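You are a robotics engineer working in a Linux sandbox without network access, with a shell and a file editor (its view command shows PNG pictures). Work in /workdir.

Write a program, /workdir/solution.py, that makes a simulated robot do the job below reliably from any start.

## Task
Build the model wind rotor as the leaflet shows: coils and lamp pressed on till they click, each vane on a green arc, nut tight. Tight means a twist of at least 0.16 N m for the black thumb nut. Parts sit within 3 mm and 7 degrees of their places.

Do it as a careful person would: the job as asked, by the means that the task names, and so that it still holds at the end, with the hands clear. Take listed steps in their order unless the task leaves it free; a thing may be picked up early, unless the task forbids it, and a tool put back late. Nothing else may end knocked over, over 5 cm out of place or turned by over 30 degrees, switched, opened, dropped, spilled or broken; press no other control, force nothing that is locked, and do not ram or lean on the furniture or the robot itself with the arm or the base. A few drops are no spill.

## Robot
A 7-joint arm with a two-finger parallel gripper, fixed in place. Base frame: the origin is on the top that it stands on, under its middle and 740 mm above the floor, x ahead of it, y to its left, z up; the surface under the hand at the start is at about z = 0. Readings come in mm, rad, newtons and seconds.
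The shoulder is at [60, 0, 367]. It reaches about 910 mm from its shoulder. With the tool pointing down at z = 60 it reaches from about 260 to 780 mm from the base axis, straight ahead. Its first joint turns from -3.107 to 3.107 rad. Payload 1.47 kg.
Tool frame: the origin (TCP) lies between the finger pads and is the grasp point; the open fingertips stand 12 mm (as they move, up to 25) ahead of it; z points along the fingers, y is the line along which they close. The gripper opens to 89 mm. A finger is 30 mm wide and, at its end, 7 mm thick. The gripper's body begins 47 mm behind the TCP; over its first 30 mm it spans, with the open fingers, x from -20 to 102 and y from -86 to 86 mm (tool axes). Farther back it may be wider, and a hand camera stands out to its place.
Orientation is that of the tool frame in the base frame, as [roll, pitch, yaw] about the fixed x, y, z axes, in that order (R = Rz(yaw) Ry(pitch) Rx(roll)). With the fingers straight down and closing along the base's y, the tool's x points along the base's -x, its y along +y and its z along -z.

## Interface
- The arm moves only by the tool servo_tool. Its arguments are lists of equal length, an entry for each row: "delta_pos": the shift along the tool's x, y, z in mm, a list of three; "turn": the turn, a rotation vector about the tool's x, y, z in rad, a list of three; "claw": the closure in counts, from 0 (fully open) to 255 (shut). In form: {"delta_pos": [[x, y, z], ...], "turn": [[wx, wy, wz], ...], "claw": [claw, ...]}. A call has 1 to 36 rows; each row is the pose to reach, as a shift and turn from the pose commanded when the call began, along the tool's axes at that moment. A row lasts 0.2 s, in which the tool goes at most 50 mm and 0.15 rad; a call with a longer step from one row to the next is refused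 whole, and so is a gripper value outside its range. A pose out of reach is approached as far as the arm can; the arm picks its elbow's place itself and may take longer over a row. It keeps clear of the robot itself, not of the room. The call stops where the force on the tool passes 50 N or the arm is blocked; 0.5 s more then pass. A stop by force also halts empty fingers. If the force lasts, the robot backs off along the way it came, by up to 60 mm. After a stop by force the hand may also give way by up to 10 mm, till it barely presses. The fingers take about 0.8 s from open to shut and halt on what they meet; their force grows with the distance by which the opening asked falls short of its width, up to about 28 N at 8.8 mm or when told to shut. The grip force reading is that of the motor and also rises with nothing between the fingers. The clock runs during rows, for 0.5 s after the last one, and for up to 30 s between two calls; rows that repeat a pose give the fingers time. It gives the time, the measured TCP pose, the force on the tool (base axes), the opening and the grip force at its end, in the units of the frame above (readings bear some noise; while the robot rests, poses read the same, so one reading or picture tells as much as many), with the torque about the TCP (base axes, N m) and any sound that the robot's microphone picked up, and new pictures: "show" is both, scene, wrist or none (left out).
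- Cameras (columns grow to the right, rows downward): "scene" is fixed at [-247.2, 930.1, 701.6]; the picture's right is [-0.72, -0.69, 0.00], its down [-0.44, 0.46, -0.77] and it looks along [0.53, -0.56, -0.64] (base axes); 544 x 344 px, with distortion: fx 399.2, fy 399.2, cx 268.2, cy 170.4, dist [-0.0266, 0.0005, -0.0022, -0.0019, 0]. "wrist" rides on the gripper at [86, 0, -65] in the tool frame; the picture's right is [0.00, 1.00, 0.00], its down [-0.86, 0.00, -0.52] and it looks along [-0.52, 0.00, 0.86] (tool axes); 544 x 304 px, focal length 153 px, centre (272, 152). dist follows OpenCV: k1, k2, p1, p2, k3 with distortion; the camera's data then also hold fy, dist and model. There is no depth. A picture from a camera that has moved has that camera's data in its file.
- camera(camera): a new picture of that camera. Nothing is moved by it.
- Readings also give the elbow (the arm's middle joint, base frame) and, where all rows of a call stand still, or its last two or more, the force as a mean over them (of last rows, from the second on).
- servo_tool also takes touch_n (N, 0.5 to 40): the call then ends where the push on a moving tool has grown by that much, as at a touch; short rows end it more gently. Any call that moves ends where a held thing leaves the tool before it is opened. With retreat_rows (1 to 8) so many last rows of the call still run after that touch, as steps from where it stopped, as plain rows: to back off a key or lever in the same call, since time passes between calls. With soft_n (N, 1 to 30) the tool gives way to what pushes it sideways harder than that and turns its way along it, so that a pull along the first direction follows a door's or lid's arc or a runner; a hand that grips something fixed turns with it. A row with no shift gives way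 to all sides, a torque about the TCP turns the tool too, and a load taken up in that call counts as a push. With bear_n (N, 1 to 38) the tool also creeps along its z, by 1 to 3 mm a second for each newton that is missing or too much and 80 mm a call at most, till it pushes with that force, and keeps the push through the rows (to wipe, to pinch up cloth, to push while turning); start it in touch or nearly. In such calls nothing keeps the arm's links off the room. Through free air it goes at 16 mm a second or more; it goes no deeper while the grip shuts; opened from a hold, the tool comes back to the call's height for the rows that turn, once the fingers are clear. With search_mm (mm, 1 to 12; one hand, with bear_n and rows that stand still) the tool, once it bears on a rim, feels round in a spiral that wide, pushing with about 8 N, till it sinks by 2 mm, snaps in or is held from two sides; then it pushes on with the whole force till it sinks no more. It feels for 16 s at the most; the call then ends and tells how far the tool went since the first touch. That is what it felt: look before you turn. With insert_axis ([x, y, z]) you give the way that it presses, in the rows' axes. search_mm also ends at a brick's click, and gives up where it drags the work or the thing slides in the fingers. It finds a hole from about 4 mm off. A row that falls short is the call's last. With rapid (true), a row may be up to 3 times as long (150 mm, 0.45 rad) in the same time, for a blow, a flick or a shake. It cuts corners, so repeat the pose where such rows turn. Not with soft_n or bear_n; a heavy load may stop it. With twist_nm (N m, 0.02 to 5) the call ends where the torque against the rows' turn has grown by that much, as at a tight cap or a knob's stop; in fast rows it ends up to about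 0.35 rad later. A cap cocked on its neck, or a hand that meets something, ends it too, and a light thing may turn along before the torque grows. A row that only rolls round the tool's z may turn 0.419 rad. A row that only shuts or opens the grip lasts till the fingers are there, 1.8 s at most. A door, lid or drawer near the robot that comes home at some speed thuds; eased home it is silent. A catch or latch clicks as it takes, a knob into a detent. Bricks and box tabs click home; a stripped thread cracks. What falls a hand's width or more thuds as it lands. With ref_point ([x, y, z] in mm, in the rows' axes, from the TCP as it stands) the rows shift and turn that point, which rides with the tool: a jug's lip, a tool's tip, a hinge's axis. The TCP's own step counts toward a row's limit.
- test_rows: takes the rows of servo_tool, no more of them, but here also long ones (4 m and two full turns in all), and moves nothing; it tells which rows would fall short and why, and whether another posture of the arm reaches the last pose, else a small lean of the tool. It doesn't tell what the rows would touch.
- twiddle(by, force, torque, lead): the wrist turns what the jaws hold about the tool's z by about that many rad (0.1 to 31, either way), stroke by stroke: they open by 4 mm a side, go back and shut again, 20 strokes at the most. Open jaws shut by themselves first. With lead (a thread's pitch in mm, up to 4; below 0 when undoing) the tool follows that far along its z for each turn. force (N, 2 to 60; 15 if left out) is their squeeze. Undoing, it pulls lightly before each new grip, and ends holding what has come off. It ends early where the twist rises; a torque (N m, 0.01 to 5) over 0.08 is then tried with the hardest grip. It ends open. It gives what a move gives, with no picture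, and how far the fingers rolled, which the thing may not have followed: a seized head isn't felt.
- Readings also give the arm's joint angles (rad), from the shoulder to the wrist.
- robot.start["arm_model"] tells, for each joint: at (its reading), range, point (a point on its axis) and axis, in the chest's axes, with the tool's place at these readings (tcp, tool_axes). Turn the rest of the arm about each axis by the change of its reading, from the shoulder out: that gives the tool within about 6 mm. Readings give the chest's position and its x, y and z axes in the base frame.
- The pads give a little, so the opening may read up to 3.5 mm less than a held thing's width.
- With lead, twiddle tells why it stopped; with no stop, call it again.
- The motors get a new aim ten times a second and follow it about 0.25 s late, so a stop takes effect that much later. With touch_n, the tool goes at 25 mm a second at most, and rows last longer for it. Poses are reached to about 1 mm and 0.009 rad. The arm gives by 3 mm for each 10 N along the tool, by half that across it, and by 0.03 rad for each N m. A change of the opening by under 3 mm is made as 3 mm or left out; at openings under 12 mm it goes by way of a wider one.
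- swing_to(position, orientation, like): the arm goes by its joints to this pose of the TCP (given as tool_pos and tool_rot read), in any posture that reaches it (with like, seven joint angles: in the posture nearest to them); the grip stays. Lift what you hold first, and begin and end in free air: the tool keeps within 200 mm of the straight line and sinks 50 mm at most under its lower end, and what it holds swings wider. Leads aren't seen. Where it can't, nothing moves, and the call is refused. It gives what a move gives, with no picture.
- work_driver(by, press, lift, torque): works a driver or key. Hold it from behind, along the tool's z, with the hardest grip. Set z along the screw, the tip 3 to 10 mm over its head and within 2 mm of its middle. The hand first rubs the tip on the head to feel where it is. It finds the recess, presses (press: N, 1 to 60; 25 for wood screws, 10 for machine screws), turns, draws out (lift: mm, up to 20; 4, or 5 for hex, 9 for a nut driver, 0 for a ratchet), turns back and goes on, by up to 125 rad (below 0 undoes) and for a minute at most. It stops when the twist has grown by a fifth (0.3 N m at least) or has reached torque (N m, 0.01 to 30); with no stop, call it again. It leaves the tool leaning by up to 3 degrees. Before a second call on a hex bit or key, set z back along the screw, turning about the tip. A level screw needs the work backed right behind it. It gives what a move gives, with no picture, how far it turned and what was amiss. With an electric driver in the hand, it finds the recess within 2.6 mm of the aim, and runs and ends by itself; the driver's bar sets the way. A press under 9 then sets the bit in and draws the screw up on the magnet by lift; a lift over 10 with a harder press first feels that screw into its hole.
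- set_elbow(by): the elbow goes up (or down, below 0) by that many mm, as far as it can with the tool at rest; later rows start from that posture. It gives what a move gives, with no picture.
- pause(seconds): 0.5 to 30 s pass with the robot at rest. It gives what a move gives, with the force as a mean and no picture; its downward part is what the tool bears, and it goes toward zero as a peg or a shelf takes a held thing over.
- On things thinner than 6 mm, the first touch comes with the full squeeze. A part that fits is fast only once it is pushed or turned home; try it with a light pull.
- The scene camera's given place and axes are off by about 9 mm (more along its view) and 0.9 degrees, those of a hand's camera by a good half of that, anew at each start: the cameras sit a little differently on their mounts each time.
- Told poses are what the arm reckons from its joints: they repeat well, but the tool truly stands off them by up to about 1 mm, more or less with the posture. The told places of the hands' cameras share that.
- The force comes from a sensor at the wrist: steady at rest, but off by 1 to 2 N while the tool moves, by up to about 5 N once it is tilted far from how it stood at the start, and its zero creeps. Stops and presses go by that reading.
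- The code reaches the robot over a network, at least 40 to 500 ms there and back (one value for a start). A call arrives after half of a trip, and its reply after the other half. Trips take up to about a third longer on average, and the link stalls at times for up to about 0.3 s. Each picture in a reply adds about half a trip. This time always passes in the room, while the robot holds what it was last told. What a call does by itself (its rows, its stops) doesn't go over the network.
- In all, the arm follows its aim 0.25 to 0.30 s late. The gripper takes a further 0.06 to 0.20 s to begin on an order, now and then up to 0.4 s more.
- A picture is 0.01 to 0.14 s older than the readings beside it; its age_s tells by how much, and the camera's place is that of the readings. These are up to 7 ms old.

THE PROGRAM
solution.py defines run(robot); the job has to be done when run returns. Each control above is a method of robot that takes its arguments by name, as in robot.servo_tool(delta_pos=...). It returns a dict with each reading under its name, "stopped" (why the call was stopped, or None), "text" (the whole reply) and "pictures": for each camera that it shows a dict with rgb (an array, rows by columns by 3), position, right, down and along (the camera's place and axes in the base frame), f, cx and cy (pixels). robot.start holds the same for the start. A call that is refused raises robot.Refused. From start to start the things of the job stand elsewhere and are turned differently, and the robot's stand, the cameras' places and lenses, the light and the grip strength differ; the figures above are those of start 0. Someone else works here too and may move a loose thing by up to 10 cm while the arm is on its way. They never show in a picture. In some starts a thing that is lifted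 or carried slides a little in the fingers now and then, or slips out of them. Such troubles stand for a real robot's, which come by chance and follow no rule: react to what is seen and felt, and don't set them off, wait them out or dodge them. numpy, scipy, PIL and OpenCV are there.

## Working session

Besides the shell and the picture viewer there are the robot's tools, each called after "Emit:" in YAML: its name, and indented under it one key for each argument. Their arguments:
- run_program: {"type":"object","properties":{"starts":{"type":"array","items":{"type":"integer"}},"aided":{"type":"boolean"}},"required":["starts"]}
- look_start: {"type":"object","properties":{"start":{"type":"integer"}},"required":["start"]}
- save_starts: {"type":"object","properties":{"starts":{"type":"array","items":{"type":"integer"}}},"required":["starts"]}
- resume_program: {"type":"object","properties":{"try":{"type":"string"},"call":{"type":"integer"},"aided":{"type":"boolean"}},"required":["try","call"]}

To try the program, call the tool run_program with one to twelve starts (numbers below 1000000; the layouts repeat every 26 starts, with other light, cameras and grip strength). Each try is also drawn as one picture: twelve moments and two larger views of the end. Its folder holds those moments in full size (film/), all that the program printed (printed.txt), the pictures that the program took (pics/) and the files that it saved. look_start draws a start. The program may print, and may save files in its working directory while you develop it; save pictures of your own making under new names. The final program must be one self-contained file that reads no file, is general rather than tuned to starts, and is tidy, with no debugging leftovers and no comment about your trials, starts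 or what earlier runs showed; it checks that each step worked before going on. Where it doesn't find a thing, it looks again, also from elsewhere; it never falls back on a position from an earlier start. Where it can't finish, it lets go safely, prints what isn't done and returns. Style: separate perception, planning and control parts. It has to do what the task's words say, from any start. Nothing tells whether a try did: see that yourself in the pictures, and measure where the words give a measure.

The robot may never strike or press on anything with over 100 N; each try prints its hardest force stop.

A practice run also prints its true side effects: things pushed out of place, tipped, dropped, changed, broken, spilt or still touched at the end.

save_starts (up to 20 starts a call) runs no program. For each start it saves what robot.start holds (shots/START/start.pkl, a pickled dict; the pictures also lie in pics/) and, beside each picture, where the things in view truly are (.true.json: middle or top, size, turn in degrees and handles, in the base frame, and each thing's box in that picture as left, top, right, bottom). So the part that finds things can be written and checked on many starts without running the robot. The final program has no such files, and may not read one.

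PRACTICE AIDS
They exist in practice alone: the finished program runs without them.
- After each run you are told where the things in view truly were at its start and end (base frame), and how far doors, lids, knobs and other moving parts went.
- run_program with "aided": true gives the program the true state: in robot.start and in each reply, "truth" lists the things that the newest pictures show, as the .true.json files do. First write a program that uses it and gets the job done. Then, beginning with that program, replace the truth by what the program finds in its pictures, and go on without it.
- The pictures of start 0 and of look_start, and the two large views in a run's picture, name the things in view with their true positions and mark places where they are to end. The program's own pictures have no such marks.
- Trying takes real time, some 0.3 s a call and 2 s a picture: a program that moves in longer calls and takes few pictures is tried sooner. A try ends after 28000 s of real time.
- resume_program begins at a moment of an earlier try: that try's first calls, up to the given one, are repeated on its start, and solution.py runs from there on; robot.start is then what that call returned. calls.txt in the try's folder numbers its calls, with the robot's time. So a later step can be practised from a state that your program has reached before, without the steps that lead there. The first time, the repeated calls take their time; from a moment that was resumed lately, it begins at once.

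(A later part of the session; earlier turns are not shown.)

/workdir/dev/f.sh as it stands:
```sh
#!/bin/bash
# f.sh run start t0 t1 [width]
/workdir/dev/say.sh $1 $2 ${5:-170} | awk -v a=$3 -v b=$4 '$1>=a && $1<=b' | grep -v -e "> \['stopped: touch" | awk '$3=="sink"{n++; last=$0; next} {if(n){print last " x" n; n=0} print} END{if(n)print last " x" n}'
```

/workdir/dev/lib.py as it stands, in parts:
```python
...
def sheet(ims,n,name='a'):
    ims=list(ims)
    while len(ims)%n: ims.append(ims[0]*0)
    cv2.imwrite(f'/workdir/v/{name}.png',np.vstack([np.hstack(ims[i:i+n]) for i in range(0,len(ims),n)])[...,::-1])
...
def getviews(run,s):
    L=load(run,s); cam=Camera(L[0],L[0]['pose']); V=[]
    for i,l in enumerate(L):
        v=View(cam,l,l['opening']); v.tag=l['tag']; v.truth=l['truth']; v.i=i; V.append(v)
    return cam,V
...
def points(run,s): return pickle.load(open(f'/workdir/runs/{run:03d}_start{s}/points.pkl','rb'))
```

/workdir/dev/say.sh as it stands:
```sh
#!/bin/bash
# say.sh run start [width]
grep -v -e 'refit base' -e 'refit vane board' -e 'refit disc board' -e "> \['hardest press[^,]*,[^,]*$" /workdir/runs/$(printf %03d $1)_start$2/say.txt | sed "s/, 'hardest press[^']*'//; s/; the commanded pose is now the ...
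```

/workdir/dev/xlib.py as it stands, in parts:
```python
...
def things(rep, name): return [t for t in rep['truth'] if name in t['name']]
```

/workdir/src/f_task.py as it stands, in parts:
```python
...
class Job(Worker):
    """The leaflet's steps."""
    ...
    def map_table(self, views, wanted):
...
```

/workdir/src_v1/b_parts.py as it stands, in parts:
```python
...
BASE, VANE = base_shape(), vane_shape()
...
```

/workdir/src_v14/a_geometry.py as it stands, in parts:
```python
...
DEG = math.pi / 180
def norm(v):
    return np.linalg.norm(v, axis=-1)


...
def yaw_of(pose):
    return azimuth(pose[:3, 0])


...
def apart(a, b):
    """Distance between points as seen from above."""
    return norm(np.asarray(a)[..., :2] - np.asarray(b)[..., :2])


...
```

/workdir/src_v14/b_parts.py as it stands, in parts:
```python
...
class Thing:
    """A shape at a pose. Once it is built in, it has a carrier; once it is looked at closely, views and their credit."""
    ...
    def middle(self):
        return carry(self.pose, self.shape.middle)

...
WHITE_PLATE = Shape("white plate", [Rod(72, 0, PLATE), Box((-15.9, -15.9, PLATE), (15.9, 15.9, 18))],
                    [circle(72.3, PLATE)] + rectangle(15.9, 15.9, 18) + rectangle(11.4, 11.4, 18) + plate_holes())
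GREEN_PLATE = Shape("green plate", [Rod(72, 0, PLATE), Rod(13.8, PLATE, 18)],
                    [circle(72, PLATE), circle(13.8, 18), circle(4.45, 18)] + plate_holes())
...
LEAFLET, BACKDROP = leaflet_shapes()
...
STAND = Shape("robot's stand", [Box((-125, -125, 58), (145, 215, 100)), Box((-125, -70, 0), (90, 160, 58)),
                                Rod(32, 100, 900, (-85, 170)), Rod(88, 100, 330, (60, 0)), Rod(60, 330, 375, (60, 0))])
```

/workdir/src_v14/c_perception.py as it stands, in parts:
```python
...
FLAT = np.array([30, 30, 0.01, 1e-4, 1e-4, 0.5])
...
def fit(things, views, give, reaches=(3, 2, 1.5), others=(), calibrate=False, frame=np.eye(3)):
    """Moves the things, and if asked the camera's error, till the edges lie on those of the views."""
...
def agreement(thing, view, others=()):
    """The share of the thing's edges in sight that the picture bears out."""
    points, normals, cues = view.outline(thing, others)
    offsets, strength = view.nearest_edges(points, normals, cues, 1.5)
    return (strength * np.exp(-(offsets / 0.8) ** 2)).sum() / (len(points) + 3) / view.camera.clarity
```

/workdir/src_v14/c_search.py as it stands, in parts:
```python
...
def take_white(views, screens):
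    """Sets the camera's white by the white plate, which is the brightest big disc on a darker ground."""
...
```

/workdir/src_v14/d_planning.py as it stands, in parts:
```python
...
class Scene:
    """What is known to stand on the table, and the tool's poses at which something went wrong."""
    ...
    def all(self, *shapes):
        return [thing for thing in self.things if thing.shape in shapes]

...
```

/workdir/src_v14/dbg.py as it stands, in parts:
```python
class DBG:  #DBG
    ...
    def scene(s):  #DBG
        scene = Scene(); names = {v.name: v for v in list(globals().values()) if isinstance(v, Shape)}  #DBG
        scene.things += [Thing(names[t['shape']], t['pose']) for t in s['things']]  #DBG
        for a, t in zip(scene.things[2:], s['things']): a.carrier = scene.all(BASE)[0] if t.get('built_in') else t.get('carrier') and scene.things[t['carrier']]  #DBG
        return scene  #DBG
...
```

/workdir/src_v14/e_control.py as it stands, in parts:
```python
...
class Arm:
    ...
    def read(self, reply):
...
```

Emit:
run_program:
  starts: [174,176,178,179,180,181,183,184]
  aided: false

```text
start 174: the program ran to its end; ended at 1800 s after 1156 calls; force stops 0; side effects: none; picture: runs/043_start174/film.png
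truly, at the start (base frame, mm): rotor base middle [338.0, 111.0, 92.0], turned 27.0 degrees; brass bearing middle [265.0, 485.0, 17.0], turned -90.0 degrees; black magnet disc middle [293.0, -323.0, 20.0], turned -88.0 degrees; white rotor plate middle [213.0, -202.0, 15.0], turned -88.0 degrees; green rotor plate middle [365.0, -197.0, 15.0], turned -88.0 degrees; spacer tube middle [421.0, -319.0, 41.0], turned 50.0 degrees; red collar middle [265.0, 425.0, 11.0], turned -90.0 degrees; rotor vane middle [410.0, 506.0, 18.0], turned 97.0 degrees; rotor vane middle [293.0, 365.0, 16.0], turned -30.0 degrees; rotor vane middle [316.0, 535.0, 19.0], turned -41.0 degrees; rotor vane middle [355.0, 262.0, 20.0], turned -163.0 degrees; copper coil middle [68.0, 464.0, 9.0], turned 107.0 degrees; copper coil middle [197.0, 460.0, 15.0], turned -60.0 degrees; copper coil middle [116.0, 390.0, 9.0], turned -42.0 degrees; copper coil middle [115.0, 332.0, 9.0], turned -163.0 degrees; yellow signal lamp middle [381.0, 334.0, 16.0], turned 1.0 degrees
truly, at the end (base frame, mm): rotor base middle [338.0, 111.0, 92.0], turned 27.0 degrees; white rotor plate middle [337.0, 112.0, 60.0], turned 16.0 degrees; green rotor plate middle [338.0, 111.0, 151.0], turned -74.0 degrees; rotor vane middle [320.0, 154.0, 100.0], turned -73.0 degrees; rotor vane middle [295.0, 94.0, 100.0], turned -164.0 degrees; rotor vane middle [380.0, 129.0, 100.0], turned -164.0 degrees; yellow signal lamp middle [435.0, 99.0, 39.0], turned -118.0 degrees; black thumb nut middle [338.0, 111.0, 178.0], turned -104.0 degrees; leaflet middle [585.0, 90.0, 133.0], turned -90.0 degrees; vane board middle [315.0, 395.0, 7.0], turned -90.0 degrees
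Setback: the vane's pins didn't find their holes
The rotor is built.

start 176: the program ran to its end; ended at 1761 s after 1011 calls; force stops 0; side effects: none; picture: runs/043_start176/film.png
truly, at the start (base frame, mm): rotor base middle [313.0, 98.0, 92.0], turned 87.0 degrees; brass bearing middle [265.0, 485.0, 17.0], turned -90.0 degrees; white rotor plate middle [194.0, -211.0, 15.0], turned -79.0 degrees; green rotor plate middle [343.0, -182.0, 15.0], turned -79.0 degrees; spacer tube middle [413.0, -300.0, 41.0], turned 40.0 degrees; red collar middle [265.0, 425.0, 11.0], turned -90.0 degrees; rotor vane middle [482.0, 417.0, 18.0], turned 142.0 degrees; rotor vane middle [390.0, 407.0, 20.0], turned 148.0 degrees; rotor vane middle [375.0, 521.0, 13.0], turned -93.0 degrees; rotor vane middle [318.0, 279.0, 19.0], turned 37.0 degrees; copper coil middle [78.0, 523.0, 9.0], turned 64.0 degrees; copper coil middle [139.0, 464.0, 9.0], turned 41.0 degrees; copper coil middle [109.0, 299.0, 9.0], turned -163.0 degrees; copper coil middle [204.0, 384.0, 15.0], turned -50.0 degrees; yellow signal lamp middle [427.0, 392.0, 17.0], turned -90.0 degrees; black thumb nut middle [291.0, 361.0, 14.0], turned 173.0 degrees
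truly, at the end (base frame, mm): rotor base middle [313.0, 98.0, 92.0], turned 87.0 degrees; white rotor plate middle [313.0, 98.0, 60.0], turned 27.0 degrees; green rotor plate middle [313.0, 98.0, 151.0], turned -63.0 degrees; rotor vane middle [352.0, 123.0, 100.0], turned -153.0 degrees; rotor vane middle [274.0, 73.0, 100.0], turned -152.0 degrees; rotor vane middle [288.0, 136.0, 100.0], turned 117.0 degrees; yellow signal lamp middle [372.0, 175.0, 39.0], turned -44.0 degrees; black thumb nut middle [313.0, 98.0, 178.0], turned -70.0 degrees; leaflet middle [592.0, 81.0, 133.0], turned -89.0 degrees; vane board middle [315.0, 394.0, 7.0], turned -90.0 degrees
The rotor is built.

start 178: the program ran to its end; ended at 2328 s after 1394 calls; force stops 0; side effects: none; picture: runs/043_start178/film.png
truly, at the start (base frame, mm): rotor base middle [333.0, 110.0, 92.0], turned -1.0 degrees; brass bearing middle [281.0, 476.0, 17.0], turned 155.0 degrees; black magnet disc middle [269.0, -324.0, 20.0], turned -99.0 degrees; white rotor plate middle [212.0, -191.0, 15.0], turned -99.0 degrees; green rotor plate middle [362.0, -214.0, 15.0], turned -99.0 degrees; spacer tube middle [381.0, -338.0, 41.0], turned 11.0 degrees; red collar middle [265.0, 425.0, 11.0], turned -90.0 degrees; rotor vane middle [325.0, 560.0, 10.0], turned -86.0 degrees; rotor vane middle [378.0, 257.0, 13.0], turned -89.0 degrees; rotor vane middle [422.0, 383.0, 21.0], turned -177.0 degrees; rotor vane middle [323.0, 334.0, 23.0], turned 80.0 degrees; copper coil middle [16.0, 488.0, 9.0], turned 17.0 degrees; copper coil middle [57.0, 412.0, 9.0], turned -86.0 degrees; copper coil middle [53.0, 322.0, 9.0], turned -157.0 degrees; copper coil middle [183.0, 380.0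, 15.0], turned 58.0 degrees; yellow signal lamp middle [302.0, 305.0, 16.0], turned 95.0 degrees
truly, at the end (base frame, mm): rotor base middle [248.0, 89.0, 92.0], turned -3.0 degrees; white rotor plate middle [248.0, 89.0, 60.0], turned -65.0 degrees; green rotor plate middle [249.0, 89.0, 151.0], turned -66.0 degrees; red collar middle [249.0, 88.0, 165.0], turned -129.0 degrees; rotor vane middle [271.0, 49.0, 100.0], turned -65.0 degrees; rotor vane middle [225.0, 128.0, 100.0], turned -66.0 degrees; rotor vane middle [208.0, 66.0, 100.0], turned 24.0 degrees; rotor vane middle [288.0, 113.0, 100.0], turned -155.0 degrees; yellow signal lamp middle [325.0, 29.0, 39.0], turned 14.0 degrees; black thumb nut middle [248.0, 89.0, 178.0], turned -154.0 degrees; leaflet middle [585.0, 90.0, 133.0], turned -90.0 degrees; vane board middle [316.0, 395.0, 7.0], turned -90.0 degrees
Setback: the views of the base don't agree
Setback: a part slipped out of the fingers
Setback: the vane doesn't sit in its place
The rotor is built.

start 179: the program ran to its end; ended at 2293 s after 1365 calls; force stops 0; side effects: none; picture: runs/043_start179/film.png
truly, at the start (base frame, mm): rotor base middle [340.0, 90.0, 92.0], turned -90.0 degrees; brass bearing middle [265.0, 485.0, 17.0], turned -90.0 degrees; white rotor plate middle [207.0, -210.0, 15.0], turned -81.0 degrees; green rotor plate middle [357.0, -186.0, 15.0], turned -81.0 degrees; spacer tube middle [423.0, -348.0, 41.0], turned 32.0 degrees; red collar middle [283.0, 545.0, 5.0], turned 23.0 degrees; rotor vane middle [385.0, 528.0, 13.0], turned -101.0 degrees; rotor vane middle [424.0, 228.0, 10.0], turned -78.0 degrees; rotor vane middle [411.0, 401.0, 16.0], turned 96.0 degrees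; rotor vane middle [332.0, 234.0, 10.0], turned 87.0 degrees; copper coil middle [210.0, 458.0, 15.0], turned -174.0 degrees; copper coil middle [69.0, 458.0, 9.0], turned 110.0 degrees; copper coil middle [104.0, 292.0, 9.0], turned -62.0 degrees; copper coil middle [55.0, 286.0, 9.0], turned -92.0 degrees; yellow signal lamp middle [293.0, 322.0, 16.0], turned 107.0 degrees; black thumb nut middle [307.0, 391.0, 14.0], turned 104.0 degrees
truly, at the end (base frame, mm): rotor base middle [339.0, 90.0, 92.0], turned -90.0 degrees; white rotor plate middle [338.0, 91.0, 60.0], turned 12.0 degrees; green rotor plate middle [339.0, 91.0, 151.0], turned -77.0 degrees; rotor vane middle [324.0, 134.0, 100.0], turned -77.0 degrees; rotor vane middle [295.0, 76.0, 100.0], turned 14.0 degrees; rotor vane middle [382.0, 105.0, 100.0], turned 12.0 degrees; yellow signal lamp middle [284.0, 10.0, 39.0], turned 20.0 degrees; black thumb nut middle [339.0, 90.0, 178.0], turned 161.0 degrees; leaflet middle [591.0, 107.0, 133.0], turned -90.0 degrees; disc board middle [291.0, -252.0, 13.0], turned -81.0 degrees
Setback: there is no way to the lamp's place
Setback: the bearing doesn't sit in its place
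Setback: a part slipped out of the fingers
Setback: the vane's pins didn't find the holder
The rotor is built.

start 180: the program ran to its end; ended at 2343 s after 1386 calls; force stops 0; side effects: none; picture: runs/043_start180/film.png
truly, at the start (base frame, mm): rotor base middle [337.0, -115.0, 92.0], turned -49.0 degrees; brass bearing middle [566.0, 191.0, 17.0], turned -135.0 degrees; black magnet disc middle [5.0, -397.0, 20.0], turned -130.0 degrees; white rotor plate middle [25.0, -254.0, 15.0], turned -130.0 degrees; green rotor plate middle [142.0, -351.0, 15.0], turned -130.0 degrees; spacer tube middle [79.0, -481.0, 41.0], turned -130.0 degrees; red collar middle [523.0, 148.0, 11.0], turned -135.0 degrees; rotor vane middle [708.0, 126.0, 18.0], turned 88.0 degrees; rotor vane middle [489.0, -26.0, 18.0], turned -105.0 degrees; rotor vane middle [646.0, 78.0, 24.0], turned 44.0 degrees; rotor vane middle [496.0, -120.0, 10.0], turned 55.0 degrees; copper coil middle [458.0, 341.0, 9.0], turned -71.0 degrees; copper coil middle [380.0, 270.0, 9.0], turned 149.0 degrees; copper coil middle [405.0, 125.0, 15.0], turned -174.0 degrees; copper coil middle [217.0, 215.0, 9.0], turned -143.0 degrees; yellow signal lamp middle [484.0, 46.0, 16.0], turned 50.0 degrees
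truly, at the end (base frame, mm): rotor base middle [337.0, -115.0, 92.0], turned -49.0 degrees; white rotor plate middle [338.0, -116.0, 60.0], turned -21.0 degrees; green rotor plate middle [338.0, -116.0, 151.0], turned -111.0 degrees; red collar middle [337.0, -115.0, 165.0], turned 170.0 degrees; rotor vane middle [382.0, -128.0, 100.0], turned -21.0 degrees; rotor vane middle [350.0, -71.0, 100.0], turned 70.0 degrees; rotor vane middle [293.0, -104.0, 100.0], turned 160.0 degrees; copper coil middle [340.0, -78.0, 31.0], turned 150.0 degrees; yellow signal lamp middle [348.0, -212.0, 39.0], turned 160.0 degrees; black thumb nut middle [337.0, -115.0, 178.0], turned 123.0 degrees; leaflet middle [512.0, -315.0, 133.0], turned -135.0 degrees; vane board middle [538.0, 92.0, 7.0], turned -135.0 degrees
Setback: a part was not where it had been
Setback: the vane's pins didn't find the holder
Setback: the vane's pins didn't find the holder
The rotor is built.

start 181: the program ran to its end; ended at 1857 s after 1214 calls; force stops 0; side effects: none; picture: runs/043_start181/film.png
truly, at the start (base frame, mm): rotor base middle [266.0, -157.0, 92.0], turned -93.0 degrees; brass bearing middle [264.0, 314.0, 17.0], turned -21.0 degrees; black magnet disc middle [282.0, -505.0, 20.0], turned -89.0 degrees; white rotor plate middle [204.0, -383.0, 15.0], turned -89.0 degrees; green rotor plate middle [356.0, -381.0, 15.0], turned -89.0 degrees; spacer tube middle [371.0, -538.0, 41.0], turned 27.0 degrees; red collar middle [265.0, 225.0, 11.0], turned -90.0 degrees; rotor vane middle [426.0, 224.0, 29.0], turned 90.0 degrees; rotor vane middle [275.0, 98.0, 16.0], turned -72.0 degrees; rotor vane middle [387.0, 311.0, 19.0], turned -41.0 degrees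; rotor vane middle [478.0, 192.0, 15.0], turned 157.0 degrees; copper coil middle [218.0, 306.0, 15.0], turned -46.0 degrees; copper coil middle [140.0, 279.0, 9.0], turned 167.0 degrees; copper coil middle [187.0, 166.0, 15.0], turned -51.0 degrees; copper coil middle [199.0, 40.0, 9.0], turned 3.0 degrees; yellow signal lamp middle [433.0, 196.0, 16.0], turned 30.0 degrees
truly, at the end (base frame, mm): rotor base middle [266.0, -157.0, 92.0], turned -93.0 degrees; white rotor plate middle [266.0, -158.0, 60.0], turned 27.0 degrees; green rotor plate middle [266.0, -157.0, 151.0], turned -63.0 degrees; red collar middle [266.0, -157.0, 165.0], turned 177.0 degrees; rotor vane middle [305.0, -132.0, 100.0], turned 29.0 degrees; rotor vane middle [241.0, -119.0, 100.0], turned -62.0 degrees; rotor vane middle [291.0, -196.0, 100.0], turned -63.0 degrees; rotor vane middle [227.0, -183.0, 100.0], turned 27.0 degrees; yellow signal lamp middle [206.0, -233.0, 39.0], turned -51.0 degrees; black thumb nut middle [266.0, -157.0, 178.0], turned 170.0 degrees; disc board middle [280.0, -437.0, 13.0], turned -89.0 degrees; leaflet middle [587.0, -42.0, 133.0], turned -90.0 degrees
Setback: the views of the green plate don't agree
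Setback: the base isn't where it was
Setback: the fingers missed the lamp
The rotor is built.

start 183: the program ran to its end; ended at 1933 s after 1115 calls; force stops 0; side effects: none; picture: runs/043_start183/film.png
truly, at the start (base frame, mm): rotor base middle [309.0, 13.0, 92.0], turned 60.0 degrees; brass bearing middle [265.0, 435.0, 17.0], turned -90.0 degrees; black magnet disc middle [301.0, -348.0, 20.0], turned -92.0 degrees; white rotor plate middle [230.0, -222.0, 15.0], turned -92.0 degrees; green rotor plate middle [382.0, -228.0, 15.0], turned -92.0 degrees; spacer tube middle [430.0, -333.0, 41.0], turned 69.0 degrees; red collar middle [265.0, 375.0, 11.0], turned -90.0 degrees; rotor vane middle [312.0, 499.0, 17.0], turned 165.0 degrees; rotor vane middle [418.0, 342.0, 16.0], turned -61.0 degrees; rotor vane middle [395.0, 490.0, 15.0], turned -64.0 degrees; rotor vane middle [272.0, 221.0, 13.0], turned -90.0 degrees; copper coil middle [39.0, 363.0, 9.0], turned 118.0 degrees; copper coil middle [207.0, 417.0, 15.0], turned -103.0 degrees; copper coil middle [178.0, 247.0, 15.0], turned 129.0 degrees; copper coil middle [81.0, 288.0, 9.0], turned -145.0 degrees; yellow signal lamp middle [381.0, 199.0, 10.0], turned 78.0 degrees
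truly, at the end (base frame, mm): rotor base middle [309.0, 13.0, 92.0], turned 60.0 degrees; black magnet disc middle [309.0, 13.0, 57.0], turned 0.0 degrees; white rotor plate middle [309.0, 13.0, 60.0], turned 0.0 degrees; green rotor plate middle [309.0, 13.0, 151.0], turned -90.0 degrees; spacer tube middle [309.0, 13.0, 106.0], turned 100.0 degrees; red collar middle [309.0, 13.0, 165.0], turned -133.0 degrees; rotor vane middle [355.0, 18.0, 100.0], turned 180.0 degrees; rotor vane middle [304.0, 59.0, 100.0], turned -89.0 degrees; rotor vane middle [263.0, 8.0, 100.0], turned -1.0 degrees; copper coil middle [299.0, 49.0, 31.0], turned -163.0 degrees; yellow signal lamp middle [396.0, 55.0, 39.0], turned 34.0 degrees; black thumb nut middle [309.0, 13.0, 178.0], turned 152.0 degrees; leaflet middle [590.0, 77.0, 133.0], turned -89.0 degrees; vane board middle [315.0, 344.0, 7.0], turned -90.0 degrees
The rotor is built.

start 184: the program ran to its end; ended at 1657 s after 1099 calls; force stops 0; side effects: none; picture: runs/043_start184/film.png
truly, at the start (base frame, mm): rotor base middle [358.0, 15.0, 92.0], turned -92.0 degrees; brass bearing middle [265.0, 385.0, 17.0], turned -90.0 degrees; black magnet disc middle [279.0, -339.0, 20.0], turned -102.0 degrees; white rotor plate middle [230.0, -204.0, 15.0], turned -102.0 degrees; green rotor plate middle [379.0, -234.0, 15.0], turned -102.0 degrees; spacer tube middle [397.0, -385.0, 41.0], turned 75.0 degrees; red collar middle [269.0, 332.0, 11.0], turned -96.0 degrees; rotor vane middle [517.0, 339.0, 11.0], turned -64.0 degrees; rotor vane middle [389.0, 156.0, 20.0], turned -137.0 degrees; rotor vane middle [426.0, 423.0, 20.0], turned 49.0 degrees; rotor vane middle [270.0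, 290.0, 16.0], turned 55.0 degrees; copper coil middle [180.0, 407.0, 15.0], turned -77.0 degrees; copper coil middle [103.0, 352.0, 9.0], turned -44.0 degrees; copper coil middle [179.0, 207.0, 15.0], turned 95.0 degrees; copper coil middle [79.0, 292.0, 9.0], turned -56.0 degrees; yellow signal lamp middle [405.0, 294.0, 16.0], turned 66.0 degrees
truly, at the end (base frame, mm): rotor base middle [358.0, 15.0, 92.0], turned -92.0 degrees; black magnet disc middle [358.0, 15.0, 57.0], turned -2.0 degrees; white rotor plate middle [358.0, 15.0, 60.0], turned -93.0 degrees; green rotor plate middle [358.0, 15.0, 151.0], turned -4.0 degrees; spacer tube middle [357.0, 15.0, 106.0], turned 128.0 degrees; red collar middle [357.0, 15.0, 165.0], turned -116.0 degrees; rotor vane middle [312.0, 13.0, 100.0], turned 178.0 degrees; rotor vane middle [361.0, -31.0, 100.0], turned -93.0 degrees; rotor vane middle [405.0, 17.0, 100.0], turned 177.0 degrees; rotor vane middle [356.0, 61.0, 100.0], turned -93.0 degrees; copper coil middle [333.0, 42.0, 31.0], turned 40.0 degrees; yellow signal lamp middle [299.0, -63.0, 39.0], turned -10.0 degrees; black thumb nut middle [358.0, 15.0, 178.0], turned 101.0 degrees; disc board middle [293.0, -273.0, 13.0], turned -102.0 degrees
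Setback: a part slipped out of the fingers
The rotor is built.
```

```bash
cd /workdir; for s in 174 178 179 180 181; do echo "-- $s"; grep -E 'SETBACK|=====' runs/043_start$s/say.txt | cut -c1-70 | tr '\n' ';' | sed 's/===== //g; s/#[0-9-]* //g'; echo; done; dev/f.sh 043 181 0 420 200
```

```text
-- 174
0.0 -1 survey;120.5 0 clear;120.5 1 lamp;265.2 2 coil;358.2 3 coil;428.6 4 coil;513.1 5 coil;596.3 6 bearing;693.9 7 magnet disc;749.2 8 white plate;803.2 9 spacer tube;872.8 10 vane;985.3 11 vane;1083.3 12 vane;1308.8 SETBACK the vane's pins didn't find their holes;1349.5 13 vane;1481.0 14 green plate;1535.8 15 collar;1584.3 16 thumb nut;1798.3 17 end;1800.2 17 end;
-- 178
0.0 -1 survey;114.7 SETBACK the views of the base don't agree;277.2 0 clear;277.2 1 lamp;464.3 2 coil;564.3 3 coil;659.8 4 coil;761.5 5 coil;865.6 6 bearing;897.4 SETBACK a part slipped out of the fingers;1005.0 7 magnet disc;1074.8 8 white plate;1145.0 9 spacer tube;1215.9 10 vane;1278.0 11 vane;1415.4 SETBACK the vane doesn't sit in its place;1601.0 12 vane;1805.8 13 vane;1979.6 14 green plate;2048.9 15 collar;2110.7 16 thumb nut;2324.9 17 end;2327.9 17 end;
-- 179
0.0 -1 survey;125.8 0 clear;125.8 1 lamp;166.7 SETBACK there is no way to the lamp's place;242.8 2 coil;341.2 3 coil;445.6 4 coil;542.1 5 coil;638.4 6 bearing;713.2 SETBACK the bearing doesn't sit in its place;746.7 7 magnet disc;844.2 8 white plate;872.6 SETBACK a part slipped out of the fingers;972.2 9 spacer tube;1046.2 10 vane;1191.0 11 vane;1411.5 SETBACK the vane's pins didn't find the holder;1541.0 12 vane;1723.2 13 vane;1927.8 14 green plate;1984.1 15 collar;2075.4 16 thumb nut;2290.8 17 end;2293.0 17 end;
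-- 180
0.0 -1 survey;133.0 0 clear;133.0 1 lamp;241.1 2 coil;276.1 SETBACK a part was not where it had been;384.2 3 coil;482.5 4 coil;578.8 5 coil;676.8 6 bearing;757.6 7 magnet disc;828.5 8 white plate;889.4 9 spacer tube;954.8 10 vane;1118.4 11 vane;1241.9 12 vane;1475.8 13 vane;1707.8 SETBACK the vane's pins didn't find the holder;1858.0 SETBACK the vane's pins didn't find the holder;1999.7 14 green plate;2059.3 15 collar;2115.5 16 thumb nut;2340.4 17 end;2342.9 17 end;
-- 181
0.0 -1 survey;66.2 SETBACK the views of the green plate don't agree;114.8 SETBACK the base isn't where it was;258.4 0 clear;258.4 1 lamp;359.9 SETBACK the fingers missed the lamp;467.8 2 coil;549.4 3 coil;643.8 4 coil;729.8 5 coil;817.7 6 bearing;893.9 7 magnet disc;949.1 8 white plate;1005.4 9 spacer tube;1059.3 10 vane;1111.8 11 vane;1227.8 12 vane;1321.9 13 vane;1539.1 14 green plate;1600.0 15 collar;1648.4 16 thumb nut;1851.9 17 end;1857.0 17 end;grep: /workdir/runs/035_start181/say.txt: No such file or directory
```

```bash
cd /workdir && cat dev/say.sh; dev/f.sh 43 181 0 420 200; echo; dev/f.sh 43 179 120 245 200;  dev/f.sh 43 179 638 750 200
```

```text
#!/bin/bash
# say.sh run start [width]
grep -v -e 'refit base' -e 'refit vane board' -e 'refit disc board' -e "> \['hardest press[^,]*,[^,]*$" /workdir/runs/$(printf %03d $1)_start$2/say.txt | sed "s/, 'hardest press[^']*'//; s/; the commanded pose is now the measured one//; s/the tool went since the first touch/went/; s/, 'stopped in row 2: it sank and bears again, or is held from two sides'/ SANK/; s/np.float64//g; s/np.True_/U/g; s/np.False_/L/g; s/array//g; s/\.\([ ]\|\]\)/\1/g; s/\[ /[/g; s/^\([0-9]*\)\.[0-9]/\1/" | cut -c1-${3:-170}
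0 #-1 ===== -1 survey
22 #10 stock [-0.5 -23 -5.5 -0 0 -0.1] [('whi', [76, 16, 7]), ('mag', [58, 1, 1]), ('van', [42, 35, 34, 25]), ('lam', [0]), ('lam', [36, 19, 0, 0, 0, 0, 0, 0, 0]), ('coi', [57, 48, 48, 47, 37, 13, 13,
66 #14 calibrated [0.3 -23.5 -2.8] [-0.6 0.9 -1.6] [54.9 73.3 13.4 14.5] [10, 9, 9, 8, 9, 13, 13, 8, 7]
66 #14 SETBACK the views of the green plate don't agree
74 #16 track disc board 0.21 0.48 [-5.5 -32.6 -0 ] 
84 #18 track base 0.24 0.73 [-17.5 -28.1 -0 ] 
96 #21 track base 0.18 0.51 [-1 33 -0] 
114 #24 track base 0.17 0.51 [-9.5 -17.1 0 ] 
114 #24 SETBACK the base isn't where it was
129 #26 track disc board 0.25 0.78 [5.1 10.7 -0 ] 
140 #28 track base 0.31 0.66 [1.6 -7.2 0 ] 
163 #39 stock [2.4 -5.5 6.5 -0 0 -0 ] [('whi', [108, 24, 5]), ('mag', [85, 5, 4]), ('van', [114, 90, 85, 79]), ('lam', [33, 22]), ('lam', [75, 0, 0, 0, 0, 0, 0, 0]), ('coi', [94, 91, 76, 70, 56, 12, 1
212 #43 calibrated [3.2 -4.9 7.3] [-0.1 0.3 -0.2] [106.7 107.5 110.8 116.6] [106, 19, 17, 23, 106, 106, 30, 16, 18]
250 #46 base [265.4 -157.4 0 ] -93.52 0.83 
258 #48 inspect spacer tube -> spacer tube 0.67 [369.9 -538.1 41.5] [-0.1 0.5 -0 ] level 
258 #48 ===== 0 clear
258 #48 ===== 1 lamp
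276 #50 inspect lamp -> lamp 0.66 [428 210.9 19.8] [-3.5 14.1 1.4]  
289 #52 inspect vane -> vane 0.78 [426.2 222.7 29 ] [0.1 -0.3 0.2]  
299 #53 pre 0.44  [0.5 0.8 0.1 1.6 0 1.4 -2.5] cost 0.75 0.46
305 #53 gripped 43.8 [1 -0.2 -1.1] [1 0.3 -0.7]
317 #54 load [56, 56, 0, 0] [0 0 0] [0 -0 -0] 
317 #54 refit holes 0.57 0.73 [0.6 -0.9 -0 ] 0.0 
322 #54 sink -2 False [-0.6 0 0.1] [0.9 0.8 -0.3] x1
340 #56 inspect lamp -> lamp 0.36 [428.8 210.3 18.2] [0.9 -0.6 -1.5]  
350 #57 pre 0.21  [0.8 0.6 -0 2 -0.6 1.1 2.2] cost 0.61 0.37
356 #57 touched 0 [-0.2 0.2 -0.3] [-0.2 -0.5 -0.1] [-0.04, 0.0, -0.02]
358 #57 gripped 0.0 [0 -0 0.7] [-0.8 3.5 4.7]
359 #57 SETBACK the fingers missed the lamp
374 #62 candidates [436 195 17] 0.60 [436 195 16] 0.55 [436 192 16] 0.37 [433 198 22]U 0.34
393 #64 inspect lamp -> lamp 0.59 [435.6 194.6 16.6] [0 -0.3 -0.2]  
402 #65 pre 0.55  [0.9 0.7 0 1.9 -0.8 1.2 2.4] cost 1.27 1.03
409 #65 touched 0 [-0.2 -0 -0.6] [-0.2 -0.7 0 ] [-0.02, -0.02, 0.0]
411 #65 gripped 18.9 [-0.2 -0.1 0.4] [0.1 -0.6 -0.2]

125 #19 inspect spacer tube -> spacer tube 0.62 [422 -347.4 41.5] [0.4 -0.1 -0 ] level 
125 #19 ===== 0 clear
125 #19 ===== 1 lamp
144 #21 inspect lamp -> lamp 0.61 [293.4 321.2 16 ] [-0.6 -0.8 -0.8]  
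155 #22 pre 0.48  [1.6 0.8 0 2.5 1.3 -0.9 0.2] cost 0.37 0.37
164 #22 gripped 20.5 [1 0.3 -0.7] [0.1 -0.4 -0.8]
166 #22 no route [301.1 10.6 70.9] [([57], ([1.59, 0.84, 0 , 2.42, 1.39, -0.83, 0.17])), ([115, 160, 205, 250, 295, 310], ([0.02, 0.48, 0 , 2.35, 0.02, 1.09, 0.01]))]
166 #22 no route [300.4 5.6 70.9] [([57], ([1.59, 0.84, 0 , 2.42, 1.39, -0.83, 0.17])), ([115, 160, 205, 250, 295, 310], ([-0.09, 0.48, 0 , 2.36, 0.15, 1.08, 0.06]))]
166 #22 no route [298.5 1 70.9] [([57], ([1.59, 0.84, 0 , 2.42, 1.39, -0.83, 0.17])), ([115, 160, 205, 250, 295, 310], ([-0.19, 0.46, 0 , 2.41, 0.27, 1.05, 0.1 ]))]
166 #22 no route [295.4 -2.9 70.9] [([57], ([1.59, 0.84, 0 , 2.42, 1.39, -0.83, 0.17])), ([115, 160, 205, 250, 295, 310], ([-0.3 , 0.42, 0 , 2.47, 0.41, 1 , 0.14]))]
166 #22 no route [291.4 -6 70.9] [([57], ([1.59, 0.84, 0 , 2.42, 1.39, -0.83, 0.17])), ([115, 160, 205, 250, 295, 310], ([-0.39, 0.39, 0 , 2.55, 0.56, 0.95, 0.15]))]
166 #22 no route [286.8 -7.9 70.9] [([57], ([1.59, 0.84, 0 , 2.42, 1.39, -0.83, 0.17])), ([115, 160, 205, 250, 295, 310], ([-0.48, 0.34, 0 , 2.64, 0.74, 0.89, 0.15]))]
166 #22 SETBACK there is no way to the lamp's place
182 #24 track vane board 0.46 0.63 [-1 -0.7 -0 ] 
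182 #24 load [54, 54, 0, 0] [-0 0 -0] [-0 0 0] 
197 #25 load [62, 62, 0, 0] [-0 -0 0] [0 0 0] 
203 #25 sink 4.5 False [-0.6 -0.5 12.1] [0.3 -0.5 1.4] x1
208 #25 > ['went: [2.3, -0.6, -9.0]' SANK]
208 #25 search [1.8 -0.9 3 ] [0.9 -0.3 1.4]
239 #27 > ['heard: snap']
239 #27 press [0.7 0.2 -2.4] [-0.9 -0.8 22 ] -0.94 0.0
240 #27 unloaded [-1.4 -0.2 -0.1] [0 0 -0.2] 0.0
242 #27 ===== 2 coil
638 #51 ===== 6 bearing
652 #53 inspect bearing -> bearing 0.79 [265.1 483.9 16.5] [-0.5 0 -0 ] level 
659 #54 pre 0.52  [1.1 1 0 1.2 0.1 1.5 0.3] cost 0.0 0.0
669 #54 gripped 22.1 [-0.5 0.2 -0.4] [0.5 -1.3 0.1]
679 #55 load [51, 51, 0, 0] [-0 -0 0] [0 0 0] 
683 #55 sink 13.5 False [-0.4 -0.2 163.4] [-0.2 -0.9 1 ] x1
692 #55 > ['went: [2.0, -0.1, -71.3]']
692 #55 search [2 0 92] [0.3 -1.4 -0.8]
696 #55 sink 13.5 True [2.7 -0.2 13.5] [0 -1.6 -0.6] x1
713 #57 track base 0.48 0.69 [0.9 0.9 -0 ] 
713 #57 review 0.76 [-0.3 -0 8.2] 0.0  tilt 0.0
713 #57 SETBACK the bearing doesn't sit in its place
730 #59 track disc board 0.34 0.43 [3.4 -1 -0 ] 
738 #60 inspect bearing -> bearing 0.9 [338.1 89.1 32.1] [-1.4 -1 -8.5]  
746 #62 review 0.69 [-0 0.6 4.7] 5.08  tilt 3.61
746 #62 ===== 7 magnet disc
```

```bash
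cd /workdir && cat > /tmp/a.py <<'E'
exec(open('/workdir/dev/lib.py').read())
cam,V=getviews(43,181)
sheet([cv2.resize(v.rgb.clip(0,255).astype('u1'),None,fx=.75,fy=.75) for v in V[:12]],3)
job=Job.__new__(Job); job.scene=Scene(); job.camera=cam; views=V[:11]
take_white(views,[job.scene.stand]); print(cam.white)
job.map_table(views,[GREEN_PLATE,WHITE_PLATE])
for t in job.scene.things[2:]: print(t.shape.name,t.middle.round(1),round(yaw_of(t.pose)/DEG))
marks,screens=job.scene.all(GREEN_PLATE,WHITE_PLATE,BASE),job.scene.all(STAND,LEAFLET)
fit(marks,views,FLAT,(6,5,4,3,2),screens,calibrate=True); print(cam.error)
for t in marks: print(t.shape.name,t.middle.round(1),round(yaw_of(t.pose)/DEG),[round(agreement(t,v,screens),2) for v in views])
E
OMP_NUM_THREADS=1 python3 /tmp/a.py
```

```text
[220.07 202.68 184.31]
vane board [310.6 190.2   7.2] -91
disc board [ 276.  -435.    13.5] -90
base [ 262.8 -153.6   92.5] -94
leaflet [563.2 -48.6 134.9] -91
backdrop [703.6 -50.8 442.3] -91
green plate [ 350.2 -382.2   15. ] 0
white plate [ 196.9 -381.4   15. ] 5
[ -0.49 -22.99  -5.43  -0.     0.03  -0.05]
base [ 275.3 -145.9   92.5] -90 [np.float64(0.4), np.float64(0.59), np.float64(0.72), np.float64(0.72), np.float64(0.77), np.float64(0.72), np.float64(0.82), np.float64(0.71), np.float64(0.61), np.float64(0.42), np.float64(0.35)]
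green plate [ 377.6 -365.5   15. ] 4 [np.float64(0.0), np.float64(0.47), np.float64(0.65), np.float64(0.59), np.float64(0.55), np.float64(0.73), np.float64(0.68), np.float64(0.73), np.float64(0.84), np.float64(0.0), np.float64(0.0)]
white plate [ 225.3 -376.3   15. ] 4 [np.float64(0.0), np.float64(0.0), np.float64(0.72), np.float64(0.71), np.float64(0.61), np.float64(0.68), np.float64(0.84), np.float64(0.82), np.float64(0.8), np.float64(0.8), np.float64(0.0)]
```

View /workdir/v/a.png

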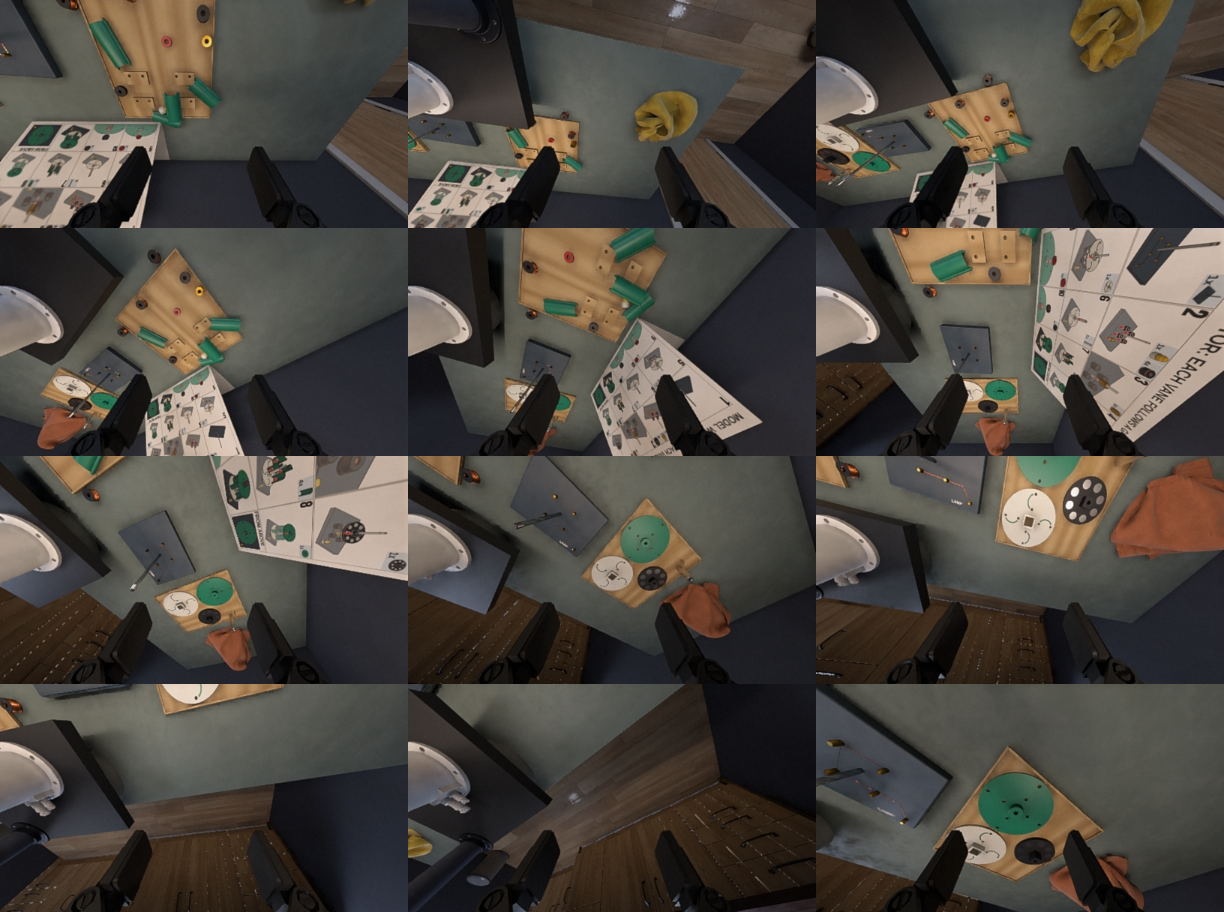

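```bash
cd /workdir && cat > dev/rough.py <<'E'
exec(open('/workdir/dev/lib.py').read())
import re
np.set_printoptions(linewidth=200,suppress=True,precision=1)
def one(d):
    run,s=int(d.split('/')[-1][:3]),int(d.split('start')[1])
    P=points(run,s)
    if 1 not in P: return
    final=P[1]['camera']['error']
    cam,V=getviews(run,s); n=[v.tag for v in V].index('green'); views=V[:n]
    job=Job.__new__(Job); job.scene=Scene(); job.camera=cam
    take_white(views,[job.scene.stand])
    try: job.map_table(views,[GREEN_PLATE,WHITE_PLATE])
    except Setback: return
    out=[]
    for use in views,views[1:]:
        cam.error=np.zeros(6)
        marks,screens=[Thing(t.shape,t.pose) for t in job.scene.all(GREEN_PLATE,WHITE_PLATE,BASE)],job.scene.all(STAND,LEAFLET)
        fit(marks,use,FLAT,(6,5,4,3,2),screens,calibrate=True); e=cam.error-final
        g=[t for t in marks if t.shape is GREEN_PLATE]; tg=[t for t in DBG.scene(P[1]).all(GREEN_PLATE)]
        out.append('%5.1f %4.1f g%5.1f'%(norm(e[:3]),norm(e[3:])/DEG,apart(g[0].middle,tg[0].middle) if g else -1))
    print(run,s,final[:3],final[3:]/DEG,' | '.join(out),flush=True)
from multiprocessing import Pool
with Pool(2) as p: p.map(one,sorted(glob.glob('/workdir/runs/04[023]_start*')+glob.glob('/workdir/runs/03[78]_start*')),1)
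E
OMP_NUM_THREADS=1 timeout 570 python3 dev/rough.py
```

```text
37 149 [ 0.5  1.  12.6] [ 0.  -0.1 -0.1]   1.9  0.1 g  1.8 |   3.5  0.4 g  4.3
37 150 [ 7.3 -1.9  8.4] [-0.4  0.2 -0.4]   0.9  0.1 g  0.3 |   2.8  0.3 g  1.9
37 152 [-2.2  0.4 -5.1] [ 0.1  0.1 -0.1]   2.1  0.1 g  1.3 |   2.9  0.3 g  2.3
37 151 [ 1.  -2.3 -6.4] [-0.3 -0.2 -0.2]   2.8  0.3 g  1.4 |   2.2  0.2 g  0.7
37 153 [ 5.6 -0.5  2.7] [-0.1 -0.  -0.5]   0.9  0.2 g  0.1 |   2.1  0.3 g  1.1
37 154 [-2.8  0.3  1.4] [-0.1  0.1 -0.4]   0.1  0.1 g  0.4 |   2.7  0.2 g  2.6
37 157 [3.7 2.9 4.4] [-0.5 -0.5 -0.1]   0.5  0.2 g  0.9 |   3.0  0.4 g  3.2
37 158 [ 1.1 -3.3 -0.8] [-0.4 -0.1 -0.2]   0.8  0.1 g  0.7 |   1.0  0.1 g  0.4
38 160 [-2.9  3.5 -6.3] [ 0.1 -0.2  0.5]   1.5  0.2 g  1.1 |   3.5  0.3 g  2.9
38 159 [ 0.7  0.6 -9.6] [-0.3  0.  -0.1]   0.9  0.2 g  1.4 |   1.8  0.1 g  1.7
38 161 [ 1.2 -0.5  2.4] [ 0.  -0.3  0.1]   1.2  0.0 g  1.3 |   2.3  0.4 g  2.2
38 162 [ 1.  -2.1 -5.5] [ 0.2 -0.2  0.5]   1.1  0.2 g  0.4 |   1.6  0.2 g  0.2
38 163 [ 3.   2.6 -6.7] [-0.6 -0.5 -0. ]   2.3  0.3 g  0.6 |   3.0  0.2 g  1.9
38 165 [-6.  -3.8 -1.4] [ 0.2 -0.2  0.3]   1.3  0.1 g  0.2 |   1.6  0.2 g  1.1
38 175 [-2.1 -1.8  6.2] [ 0.7 -0.2 -0.1]   1.0  0.1 g  1.0 |   1.9  0.1 g  1.8
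38 177 [  1.9  -2.6 -16.5] [ 0.5  0.2 -0.1]   0.8  0.2 g  0.4 |   3.5  0.5 g  3.4
40 208 [0.9 3.5 4.1] [-0.   0.1 -0.1]   0.8  0.1 g  0.0 |   0.9  0.1 g  0.7
40 209 [3.1 6.8 4.5] [ 0.4 -0.5 -0.4]   7.3  1.2 g  7.3 |   3.7  0.6 g  3.9
40 211 [-0.5 -5.1  4.1] [-0.1 -0.1  0.3]   1.5  0.1 g  0.8 |   3.1  0.4 g  3.0
40 213 [ 2.1  5.3 -6.7] [-0.4 -0.3 -0.2]   1.7  0.2 g  1.1 |   2.4  0.2 g  1.5
40 215 [ 2.5 -3.4  5.5] [-0.3 -0.5  0. ]   2.9  0.4 g  2.0 |   2.3  0.1 g  1.2
40 216 [-4.3 -2.1 -2.9] [ 0.  -0.6 -0.2]   2.4  0.1 g  1.7 |   3.0  0.3 g  2.3
40 218 [ 2.5  0.9 -2.8] [ 0.2 -0.1 -0.3]   1.1  0.1 g  0.5 |   2.4  0.3 g  1.6
40 222 [ 7.1 -3.1 -2.6] [ 0.   0.1 -0.4]   0.9  0.1 g  0.2 |   4.0  0.5 g  3.0
42 166 [-2.9 -0.1 -6.2] [0.2 0.3 0.1]   0.8  0.1 g  0.4 |   2.9  0.4 g  1.8
42 167 [-0.1  4.5 -3.8] [ 0.1 -0.6  0.2]   2.0  0.2 g  0.4 |   3.7  0.3 g  2.8
42 168 [-1.3 -3.4 -0.6] [-0.  -0.3  0.3]   1.0  0.1 g  0.1 |   1.7  0.1 g  0.9
42 169 [-0.7  1.3 -6.1] [ 0.1 -0.4 -0.1]   1.2  0.2 g  0.9 |   2.0  0.1 g  1.5
42 170 [ 0.4 -0.3  2.3] [0.1 0.1 0.8]   1.0  0.2 g  0.6 |   3.8  0.5 g  2.7
42 171 [-3.1 -5.2 -2.9] [-0.2  0.1  0.7]   1.8  0.2 g  1.6 |   1.0  0.1 g  0.3
42 172 [-7.9  2.8 -1.7] [-0.1 -0.2  0.5]   1.5  0.1 g  0.9 |   2.8  0.2 g  2.5
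42 173 [ 2.2  1.  -1.5] [ 0.1 -0.1  0.6]   1.6  0.1 g  0.7 |   2.6  0.4 g  2.5
43 174 [-1.6  2.6 12. ] [ 0.1 -0.4  0.1]   1.5  0.2 g  0.5 |   2.8  0.4 g  2.4
43 176 [-5.   1.   4.3] [ 0.   0.2 -0. ]   0.5  0.0 g  0.4 |   2.1  0.2 g  1.6
43 178 [4.9 4.8 0.9] [ 0.1 -0.2  0.4]   0.7  0.1 g  0.2 |   3.2  0.4 g  2.8
43 179 [2.8 3.1 0.7] [-0.5 -0.  -0.1]   1.7  0.6 g  2.1 |   3.0  0.3 g  1.5
43 180 [-1.3  1.8 -0.9] [ 0.2 -0.7  0.4]   1.0  0.1 g  0.7 |   1.4  0.2 g  1.5
43 181 [ 3.2 -4.9  7.3] [-0.1  0.3 -0.2]  22.5  3.3 g 27.4 |   2.4  0.1 g  2.5
43 183 [ 2.  -0.8 -1.8] [0.1 0.5 0.2]   1.7  0.1 g  0.8 |   2.0  0.2 g  1.2
43 184 [ 4.7 -1.1 10.1] [-0.3  0.5 -0.1]   1.8  0.3 g  0.9 |   5.7  0.7 g  2.9
```

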